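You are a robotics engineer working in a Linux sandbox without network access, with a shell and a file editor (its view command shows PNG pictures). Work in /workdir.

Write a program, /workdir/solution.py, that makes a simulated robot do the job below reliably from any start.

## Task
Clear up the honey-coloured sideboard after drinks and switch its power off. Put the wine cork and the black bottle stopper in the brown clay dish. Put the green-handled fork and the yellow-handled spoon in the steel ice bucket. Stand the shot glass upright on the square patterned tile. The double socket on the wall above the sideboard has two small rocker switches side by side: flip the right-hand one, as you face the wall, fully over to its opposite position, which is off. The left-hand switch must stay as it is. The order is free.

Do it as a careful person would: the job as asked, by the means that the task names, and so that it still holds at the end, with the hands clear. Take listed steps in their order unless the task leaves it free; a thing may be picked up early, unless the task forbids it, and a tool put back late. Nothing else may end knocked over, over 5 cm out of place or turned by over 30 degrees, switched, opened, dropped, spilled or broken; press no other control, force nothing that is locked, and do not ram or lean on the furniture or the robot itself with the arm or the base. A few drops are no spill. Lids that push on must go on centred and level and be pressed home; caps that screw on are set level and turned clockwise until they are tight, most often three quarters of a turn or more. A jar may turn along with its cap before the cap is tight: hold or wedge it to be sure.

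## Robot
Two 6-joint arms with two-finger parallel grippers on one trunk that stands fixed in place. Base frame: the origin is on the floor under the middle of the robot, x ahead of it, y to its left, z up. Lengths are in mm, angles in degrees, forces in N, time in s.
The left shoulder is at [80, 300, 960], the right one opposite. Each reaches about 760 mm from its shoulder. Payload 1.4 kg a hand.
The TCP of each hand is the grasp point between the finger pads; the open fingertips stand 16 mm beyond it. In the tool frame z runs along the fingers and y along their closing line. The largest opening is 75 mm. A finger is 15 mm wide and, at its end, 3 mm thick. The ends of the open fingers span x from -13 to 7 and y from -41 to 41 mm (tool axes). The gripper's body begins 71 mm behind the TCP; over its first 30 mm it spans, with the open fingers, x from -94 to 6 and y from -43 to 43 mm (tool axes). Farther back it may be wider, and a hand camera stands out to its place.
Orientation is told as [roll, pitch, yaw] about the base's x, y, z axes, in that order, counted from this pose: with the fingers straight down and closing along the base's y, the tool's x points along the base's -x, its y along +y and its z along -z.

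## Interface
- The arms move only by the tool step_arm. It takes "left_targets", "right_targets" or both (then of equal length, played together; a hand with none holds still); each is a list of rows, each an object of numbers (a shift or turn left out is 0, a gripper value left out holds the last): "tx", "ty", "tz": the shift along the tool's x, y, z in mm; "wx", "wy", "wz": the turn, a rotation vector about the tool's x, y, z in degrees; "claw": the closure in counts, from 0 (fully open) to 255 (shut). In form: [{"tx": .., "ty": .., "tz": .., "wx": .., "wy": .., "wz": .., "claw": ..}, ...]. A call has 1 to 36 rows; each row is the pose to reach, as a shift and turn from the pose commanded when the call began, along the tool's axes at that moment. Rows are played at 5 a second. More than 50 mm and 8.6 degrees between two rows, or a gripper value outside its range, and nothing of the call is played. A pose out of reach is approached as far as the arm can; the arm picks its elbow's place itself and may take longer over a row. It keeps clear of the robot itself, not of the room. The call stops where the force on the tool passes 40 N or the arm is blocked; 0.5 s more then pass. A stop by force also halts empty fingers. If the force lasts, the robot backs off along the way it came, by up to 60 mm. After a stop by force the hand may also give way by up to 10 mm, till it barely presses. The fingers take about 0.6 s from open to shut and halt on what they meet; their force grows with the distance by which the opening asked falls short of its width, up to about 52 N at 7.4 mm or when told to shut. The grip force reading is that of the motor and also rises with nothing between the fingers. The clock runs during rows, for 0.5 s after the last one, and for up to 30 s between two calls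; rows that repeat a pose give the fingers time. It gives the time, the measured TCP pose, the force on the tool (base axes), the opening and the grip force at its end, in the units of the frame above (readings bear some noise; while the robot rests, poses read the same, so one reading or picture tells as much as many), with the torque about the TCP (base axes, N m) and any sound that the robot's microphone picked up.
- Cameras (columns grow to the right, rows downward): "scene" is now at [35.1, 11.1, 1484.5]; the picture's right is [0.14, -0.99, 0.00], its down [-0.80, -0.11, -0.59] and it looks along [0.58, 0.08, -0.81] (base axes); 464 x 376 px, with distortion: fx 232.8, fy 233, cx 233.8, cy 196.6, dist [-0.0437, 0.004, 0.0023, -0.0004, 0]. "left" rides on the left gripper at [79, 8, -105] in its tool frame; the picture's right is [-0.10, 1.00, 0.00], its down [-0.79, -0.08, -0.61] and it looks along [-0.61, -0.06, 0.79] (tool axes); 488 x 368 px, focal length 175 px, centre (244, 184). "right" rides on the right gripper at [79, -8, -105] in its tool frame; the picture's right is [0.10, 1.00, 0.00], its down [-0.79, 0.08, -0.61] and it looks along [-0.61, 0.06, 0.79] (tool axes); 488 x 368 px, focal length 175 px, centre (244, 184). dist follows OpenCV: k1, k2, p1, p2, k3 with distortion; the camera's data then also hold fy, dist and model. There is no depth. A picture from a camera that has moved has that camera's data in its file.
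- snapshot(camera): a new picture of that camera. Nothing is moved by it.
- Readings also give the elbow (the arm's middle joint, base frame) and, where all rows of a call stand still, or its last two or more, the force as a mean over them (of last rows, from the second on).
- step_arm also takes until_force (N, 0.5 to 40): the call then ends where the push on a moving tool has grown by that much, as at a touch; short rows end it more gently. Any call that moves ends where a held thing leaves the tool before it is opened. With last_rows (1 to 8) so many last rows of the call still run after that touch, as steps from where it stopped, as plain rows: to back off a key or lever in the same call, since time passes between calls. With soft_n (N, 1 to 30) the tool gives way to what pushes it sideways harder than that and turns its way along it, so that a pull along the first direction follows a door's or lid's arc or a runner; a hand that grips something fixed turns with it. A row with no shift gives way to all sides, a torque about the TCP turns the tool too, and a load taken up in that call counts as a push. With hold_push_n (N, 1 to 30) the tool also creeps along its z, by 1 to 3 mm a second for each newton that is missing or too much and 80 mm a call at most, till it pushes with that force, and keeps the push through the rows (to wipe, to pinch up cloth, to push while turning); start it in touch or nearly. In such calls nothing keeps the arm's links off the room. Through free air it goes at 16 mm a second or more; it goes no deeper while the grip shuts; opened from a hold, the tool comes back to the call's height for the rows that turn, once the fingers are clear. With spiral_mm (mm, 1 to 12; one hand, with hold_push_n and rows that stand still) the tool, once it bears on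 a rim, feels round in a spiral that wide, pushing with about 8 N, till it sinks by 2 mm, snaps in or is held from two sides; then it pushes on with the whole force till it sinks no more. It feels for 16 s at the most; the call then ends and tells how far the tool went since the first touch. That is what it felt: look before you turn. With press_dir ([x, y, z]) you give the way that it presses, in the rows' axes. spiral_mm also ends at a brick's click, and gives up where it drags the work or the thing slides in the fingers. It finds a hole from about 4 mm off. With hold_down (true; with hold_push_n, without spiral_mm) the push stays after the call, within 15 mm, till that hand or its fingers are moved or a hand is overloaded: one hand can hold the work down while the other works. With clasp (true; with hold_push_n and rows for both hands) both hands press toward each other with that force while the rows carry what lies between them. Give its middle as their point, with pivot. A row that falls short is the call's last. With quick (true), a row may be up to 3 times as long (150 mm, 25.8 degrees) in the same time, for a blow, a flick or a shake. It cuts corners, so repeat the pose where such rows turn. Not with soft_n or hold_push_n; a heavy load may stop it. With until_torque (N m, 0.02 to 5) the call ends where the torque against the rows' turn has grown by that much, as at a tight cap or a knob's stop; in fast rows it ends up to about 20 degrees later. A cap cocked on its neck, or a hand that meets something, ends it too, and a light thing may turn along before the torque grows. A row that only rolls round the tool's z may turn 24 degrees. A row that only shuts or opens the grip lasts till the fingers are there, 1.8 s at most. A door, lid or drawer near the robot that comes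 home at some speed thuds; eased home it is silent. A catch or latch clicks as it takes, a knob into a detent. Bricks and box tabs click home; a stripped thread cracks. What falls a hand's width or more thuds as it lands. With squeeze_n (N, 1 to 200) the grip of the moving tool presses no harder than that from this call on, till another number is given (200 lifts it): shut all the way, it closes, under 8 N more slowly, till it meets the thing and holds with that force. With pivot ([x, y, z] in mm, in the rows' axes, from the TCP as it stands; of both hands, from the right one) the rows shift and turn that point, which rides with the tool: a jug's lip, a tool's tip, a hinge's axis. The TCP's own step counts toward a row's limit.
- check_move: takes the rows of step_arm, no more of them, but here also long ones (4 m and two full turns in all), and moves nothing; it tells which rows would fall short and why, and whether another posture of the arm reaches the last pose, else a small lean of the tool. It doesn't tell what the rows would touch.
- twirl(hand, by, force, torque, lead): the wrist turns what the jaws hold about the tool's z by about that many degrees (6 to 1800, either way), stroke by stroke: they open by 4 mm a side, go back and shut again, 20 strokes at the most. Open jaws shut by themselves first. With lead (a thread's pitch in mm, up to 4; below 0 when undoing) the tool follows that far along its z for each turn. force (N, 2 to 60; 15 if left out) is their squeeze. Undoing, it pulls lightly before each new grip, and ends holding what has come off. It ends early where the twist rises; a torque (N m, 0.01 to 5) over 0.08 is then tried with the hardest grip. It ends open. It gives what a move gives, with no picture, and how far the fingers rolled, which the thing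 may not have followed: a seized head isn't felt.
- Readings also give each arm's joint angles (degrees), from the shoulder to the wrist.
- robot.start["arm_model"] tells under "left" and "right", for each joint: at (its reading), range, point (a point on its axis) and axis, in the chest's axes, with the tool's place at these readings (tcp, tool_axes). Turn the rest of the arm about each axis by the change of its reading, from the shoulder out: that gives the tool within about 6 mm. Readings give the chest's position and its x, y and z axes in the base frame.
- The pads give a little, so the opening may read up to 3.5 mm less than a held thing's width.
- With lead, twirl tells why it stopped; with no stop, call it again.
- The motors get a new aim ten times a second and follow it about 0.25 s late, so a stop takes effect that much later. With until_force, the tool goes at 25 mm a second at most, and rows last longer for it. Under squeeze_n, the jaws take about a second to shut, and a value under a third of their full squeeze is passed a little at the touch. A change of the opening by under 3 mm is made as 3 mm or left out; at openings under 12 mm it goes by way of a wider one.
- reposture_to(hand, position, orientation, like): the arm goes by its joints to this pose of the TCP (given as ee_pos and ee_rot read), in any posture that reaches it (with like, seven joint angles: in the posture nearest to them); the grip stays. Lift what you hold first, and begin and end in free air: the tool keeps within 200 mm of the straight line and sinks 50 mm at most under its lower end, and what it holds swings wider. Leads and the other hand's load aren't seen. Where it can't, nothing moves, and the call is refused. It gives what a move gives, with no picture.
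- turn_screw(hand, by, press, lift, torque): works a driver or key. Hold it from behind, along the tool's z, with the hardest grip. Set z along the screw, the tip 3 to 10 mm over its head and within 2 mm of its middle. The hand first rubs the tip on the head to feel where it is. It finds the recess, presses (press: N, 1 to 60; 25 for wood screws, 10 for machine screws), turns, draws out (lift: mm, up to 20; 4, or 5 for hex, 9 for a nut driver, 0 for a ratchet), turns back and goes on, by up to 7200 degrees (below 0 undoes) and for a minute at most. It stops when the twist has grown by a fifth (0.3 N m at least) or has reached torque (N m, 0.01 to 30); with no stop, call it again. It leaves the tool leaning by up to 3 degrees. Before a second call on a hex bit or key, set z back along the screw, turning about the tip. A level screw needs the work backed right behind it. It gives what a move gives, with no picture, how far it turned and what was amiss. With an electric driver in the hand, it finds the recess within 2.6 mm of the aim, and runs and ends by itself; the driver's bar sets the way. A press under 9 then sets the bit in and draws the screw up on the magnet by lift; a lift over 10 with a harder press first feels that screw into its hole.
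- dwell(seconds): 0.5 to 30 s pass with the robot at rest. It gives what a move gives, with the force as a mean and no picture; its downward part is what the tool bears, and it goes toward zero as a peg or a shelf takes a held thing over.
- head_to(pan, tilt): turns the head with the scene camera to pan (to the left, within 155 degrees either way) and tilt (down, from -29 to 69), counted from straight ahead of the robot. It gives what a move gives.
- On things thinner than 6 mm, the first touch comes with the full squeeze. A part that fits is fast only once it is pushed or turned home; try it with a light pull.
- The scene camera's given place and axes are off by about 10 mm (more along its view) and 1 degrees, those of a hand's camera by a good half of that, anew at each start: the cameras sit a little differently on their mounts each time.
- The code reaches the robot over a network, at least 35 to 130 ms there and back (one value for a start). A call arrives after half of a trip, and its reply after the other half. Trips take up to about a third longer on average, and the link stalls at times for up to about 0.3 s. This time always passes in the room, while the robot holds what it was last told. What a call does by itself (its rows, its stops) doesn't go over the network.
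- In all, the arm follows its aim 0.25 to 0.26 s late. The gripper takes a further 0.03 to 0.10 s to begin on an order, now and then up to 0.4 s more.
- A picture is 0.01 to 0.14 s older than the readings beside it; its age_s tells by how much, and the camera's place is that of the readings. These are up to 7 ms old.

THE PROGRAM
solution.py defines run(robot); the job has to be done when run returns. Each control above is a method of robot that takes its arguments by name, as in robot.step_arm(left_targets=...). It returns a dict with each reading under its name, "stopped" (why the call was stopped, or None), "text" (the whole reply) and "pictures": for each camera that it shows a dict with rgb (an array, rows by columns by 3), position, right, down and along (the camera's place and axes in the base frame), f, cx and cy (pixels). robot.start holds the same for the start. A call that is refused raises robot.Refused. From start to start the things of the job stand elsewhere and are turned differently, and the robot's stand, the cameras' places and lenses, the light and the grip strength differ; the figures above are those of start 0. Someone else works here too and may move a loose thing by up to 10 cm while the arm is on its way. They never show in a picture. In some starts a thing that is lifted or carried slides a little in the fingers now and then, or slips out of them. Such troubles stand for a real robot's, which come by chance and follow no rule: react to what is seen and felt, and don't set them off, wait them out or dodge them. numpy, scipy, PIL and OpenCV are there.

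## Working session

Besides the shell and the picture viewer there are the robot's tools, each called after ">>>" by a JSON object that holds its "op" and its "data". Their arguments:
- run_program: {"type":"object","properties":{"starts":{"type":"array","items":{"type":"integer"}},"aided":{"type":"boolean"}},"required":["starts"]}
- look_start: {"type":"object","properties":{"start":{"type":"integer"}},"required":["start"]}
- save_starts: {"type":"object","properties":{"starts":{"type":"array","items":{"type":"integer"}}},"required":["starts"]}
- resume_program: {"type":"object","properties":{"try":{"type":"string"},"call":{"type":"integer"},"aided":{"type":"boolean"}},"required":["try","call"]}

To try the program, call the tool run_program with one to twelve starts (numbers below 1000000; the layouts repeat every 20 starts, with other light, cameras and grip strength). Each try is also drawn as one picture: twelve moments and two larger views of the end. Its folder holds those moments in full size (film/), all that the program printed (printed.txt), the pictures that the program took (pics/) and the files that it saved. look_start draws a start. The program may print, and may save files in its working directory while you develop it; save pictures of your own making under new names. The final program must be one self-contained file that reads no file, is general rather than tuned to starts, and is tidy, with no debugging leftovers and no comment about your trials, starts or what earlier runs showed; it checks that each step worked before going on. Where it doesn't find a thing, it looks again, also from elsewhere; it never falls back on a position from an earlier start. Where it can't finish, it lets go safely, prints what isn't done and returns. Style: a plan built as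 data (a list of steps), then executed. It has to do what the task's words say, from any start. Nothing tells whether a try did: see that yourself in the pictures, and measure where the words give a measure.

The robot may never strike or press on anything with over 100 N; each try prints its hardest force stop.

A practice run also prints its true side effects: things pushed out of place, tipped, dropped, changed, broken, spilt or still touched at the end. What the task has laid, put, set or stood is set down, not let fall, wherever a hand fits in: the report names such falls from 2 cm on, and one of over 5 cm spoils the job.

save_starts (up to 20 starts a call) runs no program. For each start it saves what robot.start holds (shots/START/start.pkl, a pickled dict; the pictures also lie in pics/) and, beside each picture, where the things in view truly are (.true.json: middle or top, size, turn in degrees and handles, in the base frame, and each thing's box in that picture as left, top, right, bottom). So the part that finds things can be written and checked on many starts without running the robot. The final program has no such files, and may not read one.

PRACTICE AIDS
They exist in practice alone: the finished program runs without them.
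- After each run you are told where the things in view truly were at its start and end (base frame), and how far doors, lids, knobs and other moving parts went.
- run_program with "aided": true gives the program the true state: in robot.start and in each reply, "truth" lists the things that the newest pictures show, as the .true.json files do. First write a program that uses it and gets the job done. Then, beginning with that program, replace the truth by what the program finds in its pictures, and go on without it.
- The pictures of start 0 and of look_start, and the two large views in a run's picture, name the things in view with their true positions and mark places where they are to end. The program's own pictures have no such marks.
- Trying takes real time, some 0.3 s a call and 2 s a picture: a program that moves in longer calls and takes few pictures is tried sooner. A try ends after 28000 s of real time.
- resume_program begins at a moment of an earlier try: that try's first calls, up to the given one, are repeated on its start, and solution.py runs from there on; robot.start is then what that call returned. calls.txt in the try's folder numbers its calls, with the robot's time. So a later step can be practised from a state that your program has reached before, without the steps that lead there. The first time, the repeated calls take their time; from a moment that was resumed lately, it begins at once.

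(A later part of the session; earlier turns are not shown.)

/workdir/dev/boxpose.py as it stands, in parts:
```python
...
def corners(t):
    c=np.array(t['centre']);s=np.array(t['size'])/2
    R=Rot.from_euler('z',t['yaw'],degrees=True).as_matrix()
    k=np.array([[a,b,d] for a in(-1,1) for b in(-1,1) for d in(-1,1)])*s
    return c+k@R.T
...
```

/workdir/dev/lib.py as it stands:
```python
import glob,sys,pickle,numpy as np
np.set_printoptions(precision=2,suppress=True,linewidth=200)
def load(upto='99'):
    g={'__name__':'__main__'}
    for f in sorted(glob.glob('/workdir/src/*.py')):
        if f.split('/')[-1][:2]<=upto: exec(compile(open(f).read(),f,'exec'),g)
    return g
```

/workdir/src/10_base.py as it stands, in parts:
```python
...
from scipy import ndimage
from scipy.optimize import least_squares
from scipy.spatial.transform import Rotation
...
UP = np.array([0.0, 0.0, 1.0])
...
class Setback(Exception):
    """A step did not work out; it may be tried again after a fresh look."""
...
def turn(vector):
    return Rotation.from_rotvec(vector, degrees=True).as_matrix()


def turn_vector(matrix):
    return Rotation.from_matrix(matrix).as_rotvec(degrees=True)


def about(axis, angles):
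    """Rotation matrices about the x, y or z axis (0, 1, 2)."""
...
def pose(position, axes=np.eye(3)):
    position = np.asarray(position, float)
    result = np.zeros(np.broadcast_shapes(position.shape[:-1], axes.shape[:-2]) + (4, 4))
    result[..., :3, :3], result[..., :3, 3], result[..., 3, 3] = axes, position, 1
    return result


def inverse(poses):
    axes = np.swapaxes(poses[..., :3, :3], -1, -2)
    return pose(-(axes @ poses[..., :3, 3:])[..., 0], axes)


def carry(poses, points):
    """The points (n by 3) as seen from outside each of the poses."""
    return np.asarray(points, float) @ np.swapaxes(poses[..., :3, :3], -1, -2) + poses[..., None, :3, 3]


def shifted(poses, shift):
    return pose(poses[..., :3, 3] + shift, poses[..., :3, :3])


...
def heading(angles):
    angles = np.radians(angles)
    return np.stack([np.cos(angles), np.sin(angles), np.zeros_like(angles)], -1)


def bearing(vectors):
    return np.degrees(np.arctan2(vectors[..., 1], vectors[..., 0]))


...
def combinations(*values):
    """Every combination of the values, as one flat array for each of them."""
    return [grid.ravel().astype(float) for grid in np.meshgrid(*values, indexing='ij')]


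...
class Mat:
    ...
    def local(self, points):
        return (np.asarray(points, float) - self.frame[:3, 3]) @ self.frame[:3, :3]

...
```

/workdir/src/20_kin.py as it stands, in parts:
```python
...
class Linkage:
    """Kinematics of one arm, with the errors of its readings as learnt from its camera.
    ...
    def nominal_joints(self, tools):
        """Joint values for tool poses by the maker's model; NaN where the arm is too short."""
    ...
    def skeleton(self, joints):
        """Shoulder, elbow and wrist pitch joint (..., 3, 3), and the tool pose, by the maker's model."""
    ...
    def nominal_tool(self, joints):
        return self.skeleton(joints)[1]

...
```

View /workdir/view/parked.png

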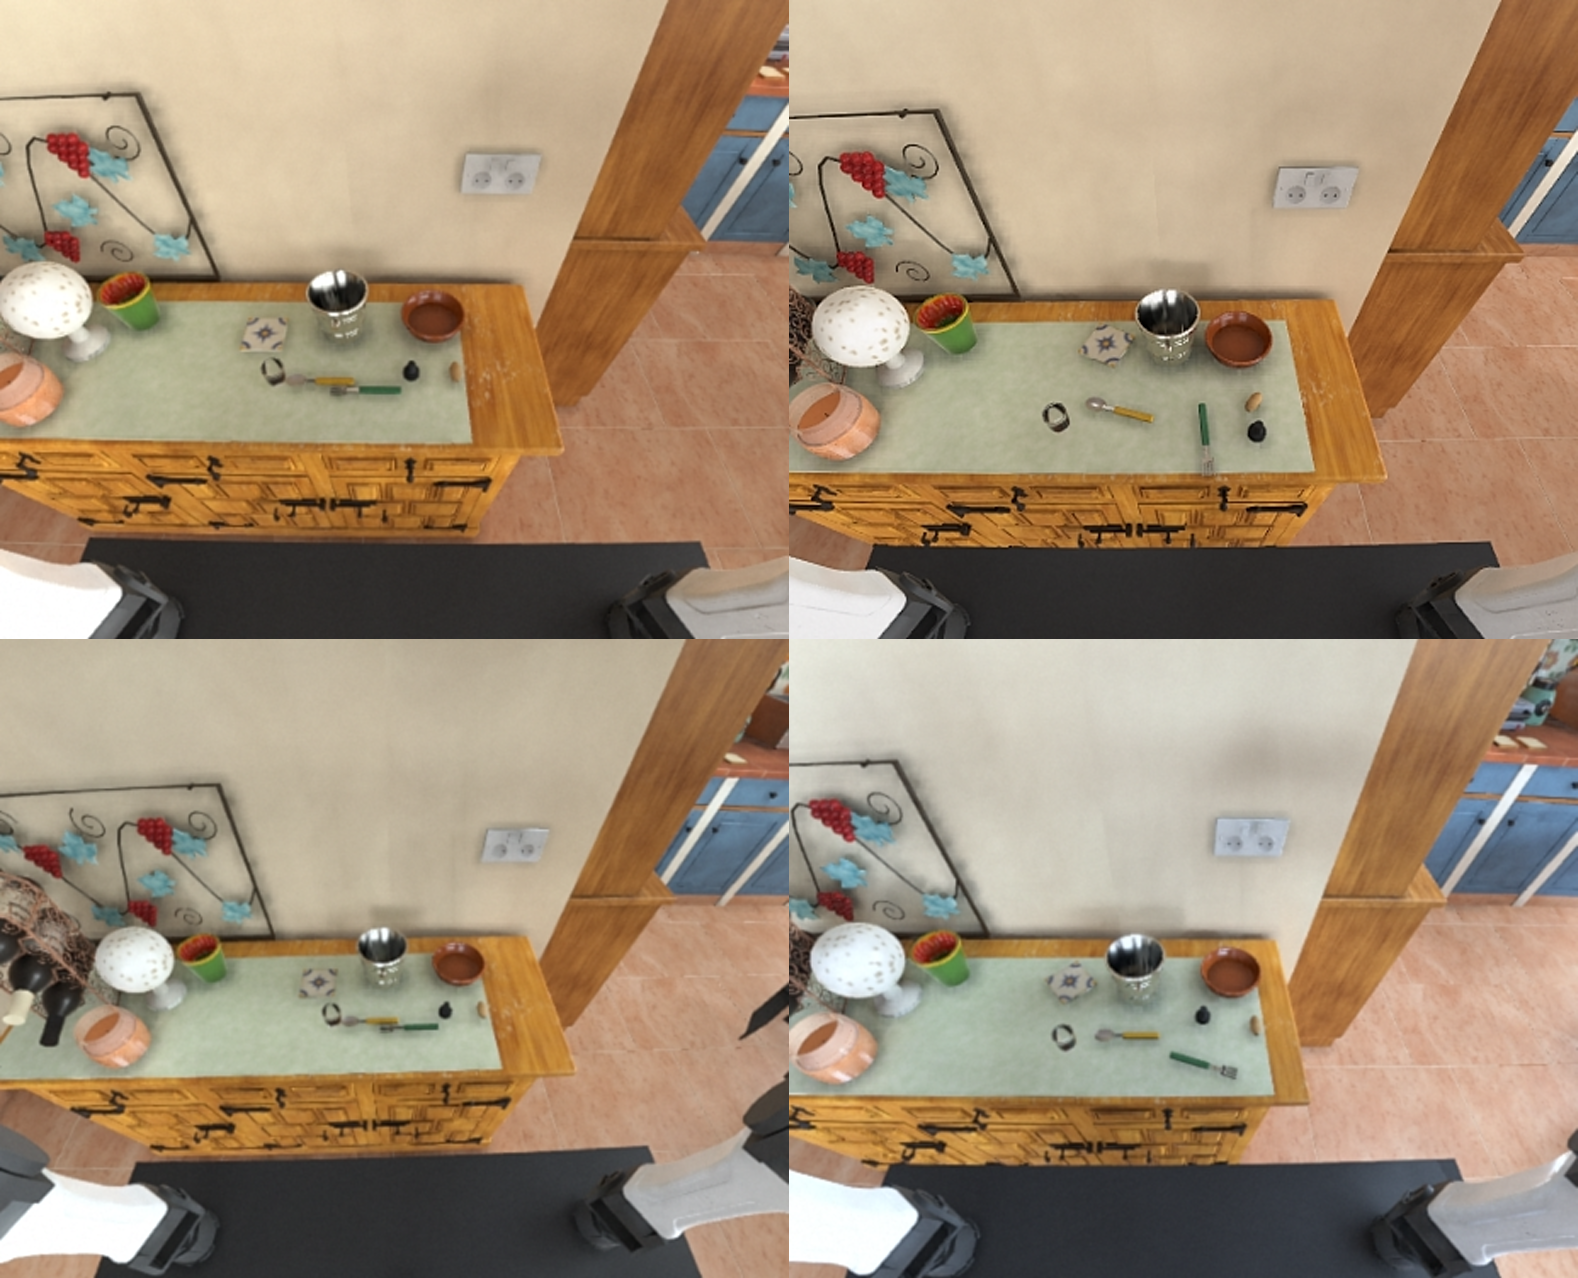

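```bash
cd /workdir && cut -c1-700 runs/002_start0/printed.txt | head -70; python3 - <<'E'
import json
for t in json.load(open('/workdir/shots/0/pics/000_scene.true.json'))['things']: print(str(t)[:330])
E
cat dev/summ.py
```

```text
/workdir/runs/002_start0 ['.link', 'solution.py', 'printed.txt', 'pics'] ['Refused', 'start']
== check real 0.22 keys ['stopped', 'text', 'every row is in reach', 'truth', 'pictures'] pics []
every row is in reach
== check real 0.3 keys ['stopped', 'text', 'left hand would fall short', 'truth', 'pictures'] pics []
left hand would fall short: row 1, 2 (row 1: joint 4 at its end (1 is at the shoulder); short by 77.0 mm and 0.0 degrees; no clear posture reaches the last pose from here)
== up real 1.56 keys ['stopped', 'text', 't', "left joints allow a turn about the tool's z of", 'chest position', 'chest axes', 'head pan, tilt', 'truth', 'pictures'] pics []
t: 1.2
left_ee_pos: [395.5, 300.2, 938.5]
left_ee_rot: [0.5, 0.6, -0.5]
left_force: [-4.3, 0.3, -2.3]
left_wrist_torque: [-0.03, -0.03, 0.02]
left_opening: 75.1
left_finger_force: 0.0
left_joint angles: [0.3, 24.8, 0.0, 83.8, 72.0, 90.5, -0.2]
left_elbow: [190.9, 298.9, 1199.9]
right_ee_pos: [395.8, -303.1, 884.2]
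right_ee_rot: [-0.4, 0.2, 0.0]
right_force: [-0.6, 0.1, -0.8]
right_wrist_torque: [0.01, -0.02, 0.0]
right_opening: 75.1
right_finger_force: 0.0
right_joint angles: [-0.3, 26.8, 0.0, 93.4, 60.0, 90.4, -0.3]
right_elbow: [199.3, -300.7, 1196.0]
left joints allow a turn about the tool's z of: [120.0, -120.0]
chest position: [0.1, -0.0, 960.1]
chest axes: [[1.0, 0.0, 0.0], [0.0, 1.0, 0.0], [0.0, 0.0, 1.0]]
head pan, tilt: [7.8, 54.1]
== dwell real 2.1 keys ['stopped', 'text', 't', 'chest position', 'chest axes', 'head pan, tilt', 'truth', 'pictures'] pics []
t: 2.8
left_ee_pos: [395.5, 300.1, 938.7]
left_ee_rot: [0.5, 0.6, -0.5]
left_force: [0.1, -0.4, -2.0]
left_mean force: [-0.44, -0.15, -2.03]
left_wrist_torque: [-0.01, -0.02, 0.02]
left_opening: 75.1
left_finger_force: 0.0
left_joint angles: [0.3, 24.8, 0.0, 83.8, 72.0, 90.5, -0.2]
left_elbow: [190.9, 298.9, 1199.9]
right_ee_pos: [395.8, -303.0, 884.2]
right_ee_rot: [-0.4, 0.2, 0.0]
right_force: [-0.5, 0.6, -0.3]
right_mean force: [-0.12, 0.16, -0.14]
right_wrist_torque: [-0.02, -0.02, -0.02]
right_opening: 75.1
right_finger_force: 0.2
right_joint angles: [-0.3, 26.8, 0.0, 93.4, 60.0, 90.4, -0.3]
right_elbow: [199.3, -300.7, 1196.0]
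chest position: [0.1, -0.0, 960.1]
chest axes: [[1.0, 0.0, 0.0], [0.0, 1.0, 0.0], [0.0, 0.0, 1.0]]
head pan, tilt: [7.8, 54.1]
== snap real 0.52 keys ['stopped', 'text', 'taken', 'truth', 'pictures'] pics ['left']
taken
== head real 1.83 keys ['stopped', 'text', 't', 'chest position', 'chest axes', 'head pan, tilt', 'truth', 'pictures'] pics []
t: 4.2
left_ee_pos: [395.5, 300.1, 938.7]
left_ee_rot: [0.5, 0.6, -0.5]
left_force: [-1.9, -0.6, -2.0]
left_wrist_torque: [-0.01, -0.06, 0.02]
left_opening: 75.1
left_finger_force: 0.1
left_joint angles: [0.3, 24.8, 0.0, 83.8, 72.0, 90.5, -0.2]
left_elbow: [190.9, 298.9, 1199.9]
right_ee_pos: [395.8, -303.0, 884.2]
right_ee_rot: [-0.4, 0.2, 0.0]
right_force: [0.1, -0.1, 0.4]
right_wrist_torque: [0.0, -0.03, 0.0]
right_opening: 75.1
right_finger_force: 0.0
right_joint angles: [-0.3, 26.8, 0.0, 93.4, 60.0, 90.4, -0.3]
right_elbow: [199.3, -300.7, 1196.0]
{'name': 'wine cork', 'centre': [500.0, -142.0, 774.0], 'size': [44.0, 21.0, 23.0], 'yaw': 0.0, 'tilt': 0, 'foot_top_z': [763.0, 786.0], 'box': [292, 209, 299, 221]}
{'name': 'clay cazuela', 'centre': [640.0, -102.0, 780.0], 'size': [140.0, 140.0, 33.0], 'yaw': 0.0, 'tilt': 0, 'foot_top_z': [763.0, 796.0], 'box': [266, 168, 303, 198]}
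{'name': 'bottle stopper', 'centre': [480.0, -20.0, 783.0], 'size': [34.0, 34.0, 40.0], 'yaw': 131.0, 'tilt': 0, 'foot_top_z': [763.0, 803.0], 'box': [256, 210, 266, 222]}
{'name': 'tapas fork', 'centre': [423.0, 53.0, 767.0], 'size': [140.0, 22.0, 9.0], 'yaw': 88.0, 'tilt': 0, 'foot_top_z': [763.0, 772.0], 'box': [218, 223, 259, 234]}
{'name': 'ice bucket', 'centre': [638.0, 91.0, 822.0], 'size': [152.0, 114.0, 118.0], 'yaw': 9.0, 'tilt': 0, 'foot_top_z': [763.0, 881.0], 'box': [218, 149, 253, 190]}
{'name': 'coffee spoon', 'centre': [480.0, 128.0, 767.0], 'size': [130.0, 28.0, 9.0], 'yaw': 90.0, 'tilt': 0, 'foot_top_z': [763.0, 772.0], 'box': [201, 208, 238, 217]}
{'name': 'shot glass', 'centre': [491.0, 235.0, 791.0], 'size': [44.0, 44.0, 55.0], 'yaw': -105.0, 'tilt': 0, 'foot_top_z': [763.0, 818.0], 'box': [184, 194, 197, 212]}
{'name': 'tile coaster', 'centre': [626.0, 269.0, 767.0], 'size': [90.0, 90.0, 8.0], 'yaw': -10.0, 'tilt': 0, 'foot_top_z': [763.0, 771.0], 'box': [182, 168, 207, 190]}
{'name': 'fourth socket switch', 'centre': [779.0, -115.0, 1067.0], 'handles': [[778.0, -115.0, 1059.0]], 'moves': 'turns', 'axis': [0.0, -1.0, 0.0], 'pivot': [780.0, -115.0, 1067.0], 'now': 7.0, 'shut_open': [-7.0, 7.0], 'box': [299, 93, 305, 100]}
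{'name': 'third socket switch', 'centre': [779.0, -85.0, 1067.0], 'handles': [[776.0, -85.0, 1060.0]], 'moves': 'turns', 'axis': [0.0, -1.0, 0.0], 'pivot': [780.0, -85.0, 1067.0], 'now': -7.0, 'shut_open': [-7.0, 7.0], 'box': [290, 93, 296, 100]}
{'name': 'green table protector', 'centre': [526.0, 433.0, 761.0], 'size': [348.0, 1190.0, 3.0], 'yaw': 0.0, 'tilt': 0, 'foot_top_z': [760.0, 763.0], 'box': [-13, 161, 302, 256]}
{'name': 'bar drawer', 'centre': [508.0, 480.0, 623.0], 'handles': [[338.0, 480.0, 624.0]], 'moves': 'slides', 'axis': [-1.0, 0.0, 0.0], 'now': 0.0, 'shut_open': [0.0, 291.0], 'box': [103, 238, 177, 256]}
{'name': 'red painted cup', 'centre': [645.0, 558.0, 813.0], 'size': [104.0, 99.0, 101.0], 'yaw': 0.0, 'tilt': 0, 'foot_top_z': [763.0, 864.0], 'box': [113, 156, 137, 176]}
{'name': 'picnic drawer', 'centre': [508.0, 70.0, 623.0], 'handles': [[338.0, 70.0, 624.0]], 'moves': 'slides', 'axis': [-1.0, 0.0, 0.0], 'now': 0.0, 'shut_open': [0.0, 291.0], 'box': [184, 248, 281, 270]}
{'name': 'ceramic globe lantern', 'centre': [575.0, 663.0, 868.0], 'size': [149.0, 149.0, 209.0], 'yaw': 0.0, 'tilt': 0, 'foot_top_z': [763.0, 972.0], 'box': [64, 135, 111, 184]}
import json,pickle
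for s in range(20):
    d=pickle.load(open(f'shots/{s}/start.pkl','rb'))
    th={}
    for c in ('scene','left','right'):
        for t in json.load(open(f'shots/{s}/pics/000_{c}.true.json'))['things']:
            th[t['name']]=t
    print('---',s,d['head pan, tilt'],d['left_ee_pos'],d['right_ee_pos'],d['chest position'],d['pictures']['scene']['rgb'].shape,d['pictures']['scene']['f'],d['pictures']['left']['f'])
    for n,t in sorted(th.items()):
        if 'drawer' in n: continue
        print('  ',n,t['centre'],t.get('size'),t.get('yaw'),t.get('tilt'),t.get('now',''),t.get('axis',''),t.get('handles',''))
```

```bash
cd /workdir && cat > src/25_things.py <<'E'


# ---------------------------------------------------------------- the things

class Kind:
    """The shape of a thing, as rings along its own z axis: place, half width and, if flat, half thickness.

    tilts are the angles of that axis from the vertical at which the thing can rest, the usual one first.
    The fingers take it at grip_place along the axis, grip_depth beyond the tool's centre.
    """

    def __init__(self, name, rings, tilts=(0,), grip_place=0.0, grip_depth=0.0, square=False):
        self.name, self.tilts, self.grip_place, self.grip_depth = name, tilts, grip_place, grip_depth
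        self.square, self.flat = square, len(rings[0]) == 3
        self.places, self.half_widths, half_thicknesses = np.array([(r[0], r[1], r[-1]) for r in rings], float).T
        outline = heading(np.arange(0, 360, 3.75))
        if square:
            outline /= np.abs(outline).max(1, keepdims=True)
        self.rings = outline * np.c_[half_thicknesses, self.half_widths, self.places][:, None]
        self.rings[..., 2] = self.places[:, None]
        skin = np.concatenate([np.linspace(a, b, int(np.abs(b - a).max() / 3) + 2).reshape(-1, 3)
                               for a, b in zip(self.rings, self.rings[1:])])
        self.surface = skin[np.unique(np.rint(skin / 3), axis=0, return_index=True)[1]]
        self.corners = self.rings[:, ::8].reshape(-1, 3)
        self.grip_width = 2 * np.interp(grip_place, self.places, self.half_widths)

    def resting(self, spots, axes):
        """Poses with these axes in which the thing stands on the spots."""
        lowest = (axes[..., 2, :] @ self.corners.T).min(-1)
        return pose(spots - lowest[..., None] * UP, axes)


CORK = Kind('wine cork', [(-22, 0), (-22, 9.5), (-11, 11), (11, 11), (22, 9.5), (22, 0)], (90, 0), 0, 7)
STOPPER = Kind('bottle stopper', [(-20, 0), (-20, 14), (-16, 17), (-10, 17), (-6, 10), (20, 8), (20, 0)], (0, 106), 7, 7)
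FORK = Kind('fork', [(-70, 5, 3), (-66, 7, 4.5), (14, 6.5, 4.5), (15, 3, 1.5), (34, 3, 1.5), (44, 11, 2), (70, 11, 2)],
            (90,), -54, 11)
SPOON = Kind('spoon', [(-65, 5, 3), (-61, 7, 4.5), (13, 6.5, 4.5), (14, 3, 1.5), (29, 3, 1.5), (38, 12, 4),
                       (48, 14, 4.5), (58, 11, 4), (65, 3, 1.5)], (90,), -50, 11)
GLASS = Kind('shot glass', [(-27.5, 0), (-27.5, 17), (27.5, 22)], (0, 85, 180), 5, 2)
DISH = Kind('clay dish', [(0, 58), (31, 70), (33, 67), (5, 52), (5, 0)])
BUCKET = Kind('ice bucket', [(3, 0), (0, 40), (88, 52), (96, 76), (104, 54), (117, 56)])
TILE = Kind('tile', [(0, 45), (8, 45), (8, 0)], square=True)
KINDS = [DISH, BUCKET, TILE, STOPPER, FORK, SPOON, CORK, GLASS]
FLOORS = {DISH: 5.0, BUCKET: 3.0, TILE: 8.0}       # height of the surface that takes other things


@dataclass(frozen=True)
class Thing:
    kind: Kind
    pose: np.ndarray

    @property
    def position(self):
        return self.pose[:3, 3]

    @property
    def axis(self):
        return self.pose[:3, 2]

    @property
    def standing(self):
        return abs(self.axis[2]) > 0.7

    def distance(self, other):
        """The farthest that any part of it lies from the same part of the other."""
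        return np.linalg.norm(carry(self.pose, self.kind.corners) - carry(other.pose, self.kind.corners), axis=1).max()


# ---------------------------------------------------------------- free space

FINGER = np.array([[16, -4, 3], [0, -15, 6], [-25, -42, 16], [-60, -85, 29], [-71, -94, 29]])   # z, back edge, thickness


def hand_balls(opening):
    """The hand as balls (x, y, z, radius) in the tool frame, with more margin the farther from the fingertips."""
    balls = []
    for z in (14.5, 10, 5, -1, -9, -20, -34, -52):
        back, thickness = (np.interp(-z, -FINGER[:, 0], column) for column in FINGER.T[1:])
        balls += [(x, side * (opening + thickness) / 2, z, thickness / 2 + (14.5 - z) / 15)
                  for x in np.linspace(back + thickness / 2, 6.5 - thickness / 2, 4) for side in (-1, 1)]
    balls += [(x, y, -86, 25) for x in (-79, -56, -32, -9) for y in (-28, 0, 28)]
    balls += [(-44, 0, -125, 45), (-44, 0, -166, 48), (79, 0, -105, 28), (50, 0, -122, 20), (20, 0, -138, 20)]
    return np.array(balls)


def placed_balls(poses, balls):
    centres = carry(poses, balls[:, :3])
    return np.concatenate([centres, np.broadcast_to(balls[:, 3:], centres.shape[:-1] + (1,))], -1)


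def thing_balls(kind, in_hand):
    """A held thing as balls in the tool frame."""
    places = np.linspace(kind.places.min() + 4, kind.places.max() - 4, 12)
    radii = np.interp(places, kind.places, kind.half_widths)
    points = [(0, side * max(radius - 4, 0), z, 4) for z, radius in zip(places, radii) for side in (-1, 1)]
    if not kind.flat:
        points += [(y, x, z, r) for x, y, z, r in points]
    return placed_balls(in_hand, np.array(points))


class Space:
    """What the arm has to keep clear of: the things, other objects on the mat, the sideboard and the wall."""

    FAR = 60.0

    def __init__(self, mat, wall, things, clutter):
        self.mat, self.wall = mat, wall
        self.points = cKDTree(np.concatenate([clutter, *[carry(t.pose, t.kind.surface) for t in things]]))

    def gap_to_things(self, balls):
        distances = self.points.query(balls[..., :3], distance_upper_bound=self.FAR + 40)[0]
        return np.minimum((distances - balls[..., 3]).min(-1), self.FAR)

    def gap_to_room(self, balls):
        x, _, z = np.moveaxis(self.mat.local(balls[..., :3]), -1, 0)
        return (np.minimum(z, self.wall - x) - balls[..., 3]).min(-1)

    def gap(self, balls):
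        return np.minimum(self.gap_to_things(balls), self.gap_to_room(balls))
E
sed -i 's/^from scipy.optimize import least_squares/from scipy.optimize import least_squares\nfrom scipy.spatial import cKDTree/' src/10_base.py
cat > dev/layouts.py <<'E'
from lib import *
import json
NAMES={'wine cork':'CORK','bottle stopper':'STOPPER','tapas fork':'FORK','coffee spoon':'SPOON','shot glass':'GLASS','clay cazuela':'DISH','ice bucket':'BUCKET','tile coaster':'TILE'}
def layout(s):
    st=pickle.load(open(f'/workdir/shots/{s}/start.pkl','rb'));th={}
    for c in('scene','left','right'):
        for t in json.load(open(f'/workdir/shots/{s}/pics/000_{c}.true.json'))['things']: th[t['name']]=t
    th.setdefault('green table protector',{'centre':[476,729,761]})
    return st,th
if __name__=='__main__':
  for s in range(20):
    st,th=layout(s);m=th['green table protector']['centre']
    print(s,'corner',int(m[0]-174),int(m[1]-595),'|',' '.join(f"{v[:4]}({th[n]['centre'][0]:.0f},{th[n]['centre'][1]:.0f}"+(f",{th[n]['yaw']:.0f})" if v in('CORK','FORK','SPOON') else ')') if n in th else v+'?' for n,v in NAMES.items()),'SW',[int(x) for x in th['fourth socket switch']['centre'][:2]] if 'fourth socket switch' in th else '?')
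E
cd dev && python3 layouts.py
```

```text
0 corner 352 -162 | CORK(500,-142,0) STOP(480,-20) FORK(423,53,88) SPOO(480,128,90) GLAS(491,235) DISH(640,-102) BUCK(638,91) TILE(626,269) SW [779, -115]
1 corner 352 -140 | CORK(500,-120,0) STOP(500,-30) FORK(460,60,90) SPOO(480,150,90) GLAS(480,240) DISH(640,-80) BUCK(620,120) TILE(600,290) SW [779, -215]
2 corner 352 -334 | CORK(500,-314,0) STOP(526,-215) FORK(431,-112,-82) SPOO(462,-2,-9) GLAS(476,67) DISH(640,-274) BUCK(627,-58) TILE(532,203) SW ?
3 corner 352 -178 | CORK(506,-89,-22) STOP(423,-158) FORK(446,-15,5) SPOO(454,97,-130) GLAS(501,223) DISH(627,-109) BUCK(638,66) TILE(616,237) SW ?
4 corner 302 -232 | CORK(435,-136,-38) STOP(374,-136) FORK(365,-41,-176) SPOO(421,119,74) GLAS(391,229) DISH(579,-117) BUCK(570,28) TILE(581,163) SW [729, -265]
5 corner 352 -190 | CORK(517,-139,122) STOP(523,-62) FORK(460,10,90) SPOO(480,100,90) GLAS(494,289) DISH(640,-130) BUCK(583,89) TILE(632,271) SW [829, -265]
6 corner 352 -376 | CORK(411,-260,155) STOP(481,-277) FORK(463,-143,34) SPOO(463,-56,-170) GLAS(493,102) DISH(631,-273) BUCK(637,-62) TILE(612,95) SW ?
7 corner 302 134 | CORK(361,229,170) STOP(419,208) FORK(365,342,-111) SPOO(430,462,90) GLAS(359,512) DISH(574,274) BUCK(570,432) TILE(545,566) SW [729, 35]
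8 corner 402 -90 | CORK(550,-70,0) STOP(550,20) FORK(510,110,90) SPOO(530,200,90) GLAS(530,290) DISH(690,-30) BUCK(670,170) TILE(650,340) SW ?
9 corner 352 -240 | CORK(500,-220,0) STOP(500,-130) FORK(460,-40,90) SPOO(480,50,90) GLAS(480,140) DISH(640,-180) BUCK(620,20) TILE(600,190) SW ?
10 corner 402 -110 | CORK(474,-6,93) STOP(579,7) FORK(510,90,90) SPOO(530,180,90) GLAS(530,270) DISH(690,-50) BUCK(677,137) TILE(650,320) SW ?
11 corner 352 -241 | CORK(518,-170,-57) STOP(461,-142) FORK(409,-36,67) SPOO(480,49,90) GLAS(421,257) DISH(622,-167) BUCK(631,62) TILE(534,261) SW [779, -215]
12 corner 302 -240 | CORK(431,-185,-17) STOP(365,-213) FORK(373,-82,-77) SPOO(447,10,93) GLAS(564,165) DISH(590,-180) BUCK(570,1) TILE(454,243) SW [729, -265]
13 corner 302 -188 | CORK(450,-168,0) STOP(475,-56) FORK(365,-52,-108) SPOO(430,102,90) GLAS(408,226) DISH(587,-125) BUCK(552,87) TILE(571,249) SW [729, -165]
14 corner 352 -240 | CORK(500,-220,0) STOP(500,-130) FORK(460,-40,90) SPOO(480,50,90) GLAS(480,140) DISH(640,-180) BUCK(620,20) TILE(600,190) SW ?
15 corner 302 -344 | CORK(450,-324,0) STOP(463,-202) FORK(422,-77,-80) SPOO(370,-143,88) GLAS(499,17) DISH(590,-284) BUCK(553,-98) TILE(465,134) SW ?
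16 corner 352 -296 | CORK(513,-175,123) STOP(424,-250) FORK(460,-96,90) SPOO(480,-6,90) GLAS(470,110) DISH(640,-236) BUCK(605,-45) TILE(512,207) SW [779, -315]
17 corner 302 -135 | CORK(482,-54,-127) STOP(384,-112) FORK(396,111,-111) SPOO(463,120,-86) GLAS(430,245) DISH(590,-75) BUCK(567,92) TILE(550,295) SW [729, -365]
18 corner 302 -223 | CORK(450,-203,0) STOP(462,-55) FORK(358,-17,-100) SPOO(465,53,68) GLAS(406,305) DISH(590,-163) BUCK(585,0) TILE(513,233) SW [729, -115]
19 corner 367 -190 | CORK(524,-160,-151) STOP(514,2) FORK(464,-75,83) SPOO(495,100,90) GLAS(502,250) DISH(655,-130) BUCK(642,56) TILE(598,228) SW ?
```

```bash
cd /workdir && cat > src/40_arm.py <<'E'


# ---------------------------------------------------------------- moving an arm

BRISK, STEADY, GENTLE = 32.0, 22.0, 10.0           # mm from row to row
TUCKED = np.array([0, -25, 100, 75, 0, 0.0])


class Arm:
    """Moves one arm along joint paths, makes up for its friction and knows where it is."""

    BACKLASH = 0.14

    def __init__(self, robot, side):
        self.robot, self.side = robot, side
        self.linkage = Linkage(robot.start, side)
        self.parked = TUCKED + [65 if side == 'left' else -65, 0, 0, 0, 0, 0]
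        self.friction = np.array([0.3, 0.7, 0.7, 0.5, 0.3, 0.3])
        self.aim = None
        self.read(robot.start)
        self.aim_known = True

    def read(self, reply):
        axes = Rotation.from_euler('xyz', reply[f'{self.side}_ee_rot'], degrees=True).as_matrix() @ FINGERS_DOWN
        self.joints = self.linkage.nominal_joints(pose(reply[f'{self.side}_ee_pos'], axes))
        if self.aim is None or reply.get('stopped'):
            self.aim, self.aim_known = self.joints.copy(), False
        self.joints[0] -= np.clip(self.aim[0] - self.joints[0], -self.BACKLASH, self.BACKLASH)
        self.opening = reply[f'{self.side}_opening']
        self.force = np.array(reply.get(f'{self.side}_mean force', reply[f'{self.side}_force']))
        self.reply = reply

    @property
    def tool(self):
        return self.linkage.tool(self.joints)

    def play(self, aims, opening=None, **options):
        """Sends one call whose rows are the tool poses for these joint aims."""
        steps = inverse(self.linkage.nominal_tool(self.aim)) @ self.linkage.nominal_tool(np.array(aims))
        claw = {} if opening is None else {'claw': int(np.clip(255 * (1 - opening / FULL_OPEN), 0, 255))}
        rows = [dict(zip(('tx', 'ty', 'tz', 'wx', 'wy', 'wz'), map(float, row)), **claw)
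                for row in np.c_[steps[:, :3, 3], turn_vector(steps[:, :3, :3])]]
        reply = self.robot.step_arm(**{f'{self.side}_targets': rows}, **options)
        self.aim = aims[-1]
        self.read(reply)
        if reply['stopped']:
            raise Setback(f'the {self.side} arm stopped: {reply["stopped"]}')

    def paced(self, waypoints, pace):
        """The path from here through the waypoints, cut into rows that start and end softly."""
        corners = np.vstack([self.joints, waypoints])
        path = np.concatenate([np.linspace(a, b, 20) for a, b in zip(corners, corners[1:])])
        tools = self.linkage.nominal_tool(path)
        steps = inverse(tools[:-1]) @ tools[1:]
        rows = np.max([np.linalg.norm(steps[:, :3, 3], axis=1) / pace,
                       np.linalg.norm(turn_vector(steps[:, :3, :3]), axis=1) / min(pace / 4, 6.5),
                       np.abs(np.diff(path, axis=0)).max(1) / min(pace / 4, 6.5)], axis=0)
        progress = np.r_[0, np.cumsum(rows + 1e-9)]
        count = int(progress[-1] + 2)
        speeds = np.minimum(1, np.minimum(np.arange(count) + 1, count - np.arange(count)) / 2)
        times = np.r_[0, np.cumsum(speeds)] * progress[-1] / speeds.sum()
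        return np.column_stack([np.interp(times, progress, column) for column in path.T])

    def move(self, waypoints, pace=BRISK, opening=None):
        """Follows the waypoints; each joint's aim leads by what its friction holds it back."""
        if np.isnan(waypoints).any():
            raise Setback(f'the {self.side} arm cannot reach')
        path = self.paced(waypoints, pace)
        lead, aims = self.aim - self.joints, []
        for before, here in zip(path, path[1:]):
            swung = np.clip(lead + 12 * (here - before), -self.friction, self.friction)
            lead = np.where((here - before) * (swung - lead) > 0, swung, lead)
            aims.append(here + lead)
        for part in np.array_split(aims, len(aims) // 24 + 1):
            self.play(part, opening)
        lag, last = self.aim - self.joints, path[-1] - path[max(len(path) - 4, 0)]
        if self.aim_known:
            self.friction = np.where((np.abs(last) > 0.5) & (lag * last > 0), np.minimum(np.abs(lag), 1.6), self.friction)

    def glide(self, tool, pace=GENTLE):
        """Moves the tool along a straight line."""
        step = inverse(self.tool) @ tool
        parts = np.linspace(0, 1, 6)[1:, None]
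        self.move(self.linkage.joints(self.tool @ pose(parts * step[:3, 3], turn(parts * turn_vector(step[:3, :3])))), pace)

    def settle(self, tool, tolerance=1.2):
        """Glides to the pose and corrects what is left."""
        for _ in range(4):
            self.glide(tool)
            miss = inverse(tool) @ self.tool
            if np.linalg.norm(miss[:3, 3]) < tolerance and np.linalg.norm(turn_vector(miss[:3, :3])) < 1.5:
                return

    def grip(self, opening, squeeze=200):
        self.play([self.aim] * 3, opening, squeeze_n=squeeze)

    def retake_aim(self):
        """After a stop the commanded pose is only roughly known; this sets it anew. For free air only."""
        if self.aim_known:
            return
        tool = self.linkage.nominal_tool(self.aim)
        angles = Rotation.from_matrix(tool[:3, :3] @ FINGERS_DOWN).as_euler('xyz', degrees=True)
        try:
            reply = self.robot.reposture_to(hand=self.side, position=tool[:3, 3].tolist(), orientation=angles.tolist(),
                                            like=list(self.reply[f'{self.side}_joint angles']))
        except self.robot.Refused:
            return
        self.aim_known = True
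        self.read(reply)

    def balls(self, joints, opening, load=None):
        """Hand, load and links as balls (..., n, 4) at these joint values."""
        tools = self.linkage.tool(joints)
        hand = hand_balls(opening) if load is None else np.r_[hand_balls(opening), load]
        bones = self.linkage.bones(joints)
        parts = np.linspace(0, 1, 5)[:, None]
        links = bones[..., 1:2, :] * parts + bones[..., 2:, :] * (1 - parts)
        return np.concatenate([placed_balls(tools, hand), np.insert(links, 3, 62, axis=-1)], -2)
E
cat > src/50_plan.py <<'E'


# ---------------------------------------------------------------- planning grasps, placings and routes

HOVER = 70.0                             # how far the hand waits behind a grasp, for a close look
LEAST_GAP = 2.0


@dataclass(frozen=True)
class Grasps:
    """Tool poses that take a thing, with the thing's pose in the tool's frame and what speaks against each."""
    tools: np.ndarray
    in_hand: np.ndarray
    costs: np.ndarray

    def __getitem__(self, which):
        return Grasps(self.tools[which], self.in_hand[which], self.costs[which])


@dataclass(frozen=True)
class Placing:
    """The tool's pose above the place and at it, and which of the grasps it goes with."""
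    over: np.ndarray
    down: np.ndarray
    grasp: int
    cost: float


def tool_axes(headings, tilts, slants):
    """Fingers that close across the heading, tilted toward it and slanted sideways."""
    return about(2, headings) @ about(0, slants) @ about(1, -tilts) @ FINGERS_DOWN


def backed(tools, distance):
    return tools @ pose([0, 0, -distance])


def open_width(kind):
    return min(kind.grip_width + (20 if kind.flat else 32), FULL_OPEN)


def release_width(kind):
    return kind.grip_width + 14


def shortfall(values, enough, scale):
    return (np.maximum(enough - values, 0) / scale) ** 2


def reach_cost(arm, tools):
    """What speaks against a series (n, stations) of tool poses: infinite if one is out of reach."""
    joints = arm.linkage.joints(tools)
    slack = np.minimum(arm.linkage.slack(joints), np.nan_to_num(joints[..., 2], nan=0) - 10).min(-1)
    strain = (np.nan_to_num(joints[..., 4:]) ** 2 / [60 ** 2, 130 ** 2]).sum(-1).max(-1)
    return joints, np.where(slack > 3, shortfall(slack, 25, 10) + strain, np.inf)


def gap_cost(gaps):
    return np.where(gaps >= LEAST_GAP, shortfall(gaps, 12, 4), np.inf)


def fingertip_height(tools, opening):
    corners = [(x, y * (opening / 2 + 3), 16) for x in (-4, 6) for y in (-1, 1)]
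    return carry(tools, corners)[..., 2].min(-1)


def plan_grasps(arm, thing, space):
    kind = thing.kind
    tilts = np.arange(-40, 56, 7.5)
    if thing.standing:
        headings, tilts, slants = combinations(np.arange(0, 360, 15), tilts, [0])
    else:
        headings, tilts, slants = combinations(bearing(thing.axis) + np.array([0, 180]), tilts,
                                               [0] if kind.flat else [-24, -12, 0, 12, 24])
    axes = tool_axes(headings, tilts, slants)
    tools = pose(thing.position + kind.grip_place * thing.axis - kind.grip_depth * axes[:, :, 2], axes)
    floor = carry(thing.pose, kind.corners)[:, 2].min() + (0 if kind.flat else 2)
    tools = shifted(tools, np.maximum(floor - fingertip_height(tools, open_width(kind)), 0)[:, None] * UP)
    stations = np.stack([tools, *[backed(tools, d) for d in (15, 35, HOVER)], shifted(tools, 35 * UP)], 1)
    joints, costs = reach_cost(arm, stations)
    costs += ((tilts - 5) / 30) ** 2 + (slants / 12) ** 2
    fit = np.isfinite(costs)
    balls = arm.balls(joints[fit], open_width(kind))
    above = space.gap_to_room(balls[..., balls[0, 0, :, 3] > 6, :]) if fit.any() else space.FAR
    costs[fit] += gap_cost(np.minimum(space.gap_to_things(balls), above + 6).min(-1))
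    return Grasps(tools, inverse(tools) @ thing.pose, costs)[np.isfinite(costs)]


class Destination:
    """Where a thing is to go: spots on a surface, each with a cost, under a rim of some height."""

    def __init__(self, spots, costs, rim, attitude_cost, drops=(0,)):
        self.spots, self.costs, self.rim, self.attitude_cost = np.array(spots), np.array(costs), rim, attitude_cost
        self.drops = drops

    def poses(self, kind, axes, spots):
        return kind.resting(spots, axes)


def angle_to_vertical(vectors):
    return np.degrees(np.arccos(np.clip(vectors[..., 2], -1, 1)))


def plan_placing(arm, kind, grasps, place, space):
    """The cheapest way to bring the thing to the place with one of the grasps, or None."""
    axes = tool_axes(*combinations(np.arange(0, 360, 15), np.arange(-40, 78, 7.5), place.slants))
    held = axes @ grasps.in_hand[:, None, :3, :3]
    costs = grasps.costs[:, None] + place.attitude_cost(held, grasps)
    options = costs[..., None] + place.costs
    order = np.flatnonzero(np.isfinite(options))
    order = order[np.argsort(options.ravel()[order], kind='stable')]
    best = None
    for batch in np.array_split(order, len(order) // 6000 + 1):
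        grasp, attitude, spot = np.unravel_index(batch, options.shape)
        costs = options.ravel()[batch]
        if not len(batch) or (best and costs[0] > best.cost - 1):
            break
        downs = place.poses(kind, held[grasp, attitude], place.spots[spot]) @ inverse(grasps.in_hand[grasp])
        rise = place.rim + 22 - place.spots[spot, 2:]
        stations = np.stack([*[shifted(downs, part * rise * UP) for part in (0, 0.25, 0.6, 1)],
                             backed(downs, 20), backed(downs, 55)], 1)
        joints, reach = reach_cost(arm, stations)
        costs = costs + reach
        for some in np.array_split(np.argsort(costs)[:np.isfinite(costs).sum()], 12):
            if not len(some) or (best and costs[some[0]] > best.cost - 1):
                break
            hand = arm.balls(joints[some], release_width(kind))
            things = stations[some, :4] @ grasps.in_hand[grasp[some], None]
            load = placed_balls(things, thing_balls(kind, np.eye(4)))
            load[..., 2] = np.maximum(load[..., 2], place.spots[spot[some], 2, None, None] + 14)
            above = space.gap_to_room(hand[..., hand[0, 0, :, 3] > 6, :]) + 6
            gaps = np.minimum(np.minimum(space.gap_to_things(hand), above).min(-1), space.gap_to_things(load).min(-1))
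            totals = costs[some] + gap_cost(gaps)
            i = totals.argmin()
            if totals[i] < (best.cost if best else np.inf):
                best = Placing(stations[some[i], 3], downs[some[i]], grasp[some[i]], totals[i])
    return best
E
cd dev && python3 - <<'E'
from layouts import *
G=load('50');globals().update({k:v for k,v in G.items() if not k.startswith('__')})
st,th=layout(0)
class R: start=st
for s in ('left','right'):
    a=Arm(R,s);print(a.joints,a.linkage.low,a.linkage.high,st[s+'_joint angles']);print(a.linkage.skeleton(a.parked));print(a.linkage.nominal_tool(TUCKED))
for k in KINDS: print(k.name,len(k.surface),k.grip_width)
print(len(hand_balls(40)))
E
```

```text
[-0.19 26.69 79.43 73.58  0.4   0.31] [-173.01  -87.99  -11.76  -74.25  -88.   -118.  ] [147.99 118.01 161.24 101.75  88.   118.  ] [0.2, 26.7, 0.0, 93.2, 59.8, 90.4, -0.3]
(array([[  68.55,  318.13,  960.1 ],
       [  21.39,  216.99, 1199.4 ],
       [ 124.34,  437.76, 1264.67]]), array([[  -0.37,   -0.91,    0.21,  159.04],
       [  -0.78,    0.42,    0.45,  512.19],
       [  -0.5 ,    0.  ,   -0.87, 1034.53],
       [   0.  ,    0.  ,    0.  ,    1.  ]]))
[[  -0.87    0.      0.5   294.23]
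 [   0.      1.      0.    300.  ]
 [  -0.5     0.     -0.87 1034.53]
 [   0.      0.      0.      1.  ]]
[-0.24 26.72 79.77 73.71 -0.4  -0.24] [-147.99  -88.    -11.76  -74.24  -88.01 -118.  ] [173.01 118.   161.24 101.76  87.99 118.  ] [-0.3, 26.8, 0.0, 93.4, 60.0, 90.4, -0.3]
(array([[  68.55, -318.13,  960.1 ],
       [  21.4 , -217.01, 1199.36],
       [ 124.36, -437.81, 1264.64]]), array([[  -0.37,    0.91,    0.21,  159.01],
       [   0.78,    0.42,   -0.45, -512.18],
       [  -0.5 ,    0.  ,   -0.87, 1034.56],
       [   0.  ,    0.  ,    0.  ,    1.  ]]))
[[  -0.87    0.      0.5   294.2 ]
 [   0.      1.      0.   -300.03]
 [  -0.5     0.     -0.87 1034.56]
 [   0.      0.      0.      1.  ]]
clay dish 3009 116.0
ice bucket 5065 0.0
tile 1177 90.0
bottle stopper 542 18.0
fork 587 13.85
spoon 597 13.85135135135135
wine cork 474 22.0
shot glass 949 39.90909090909091
81
```

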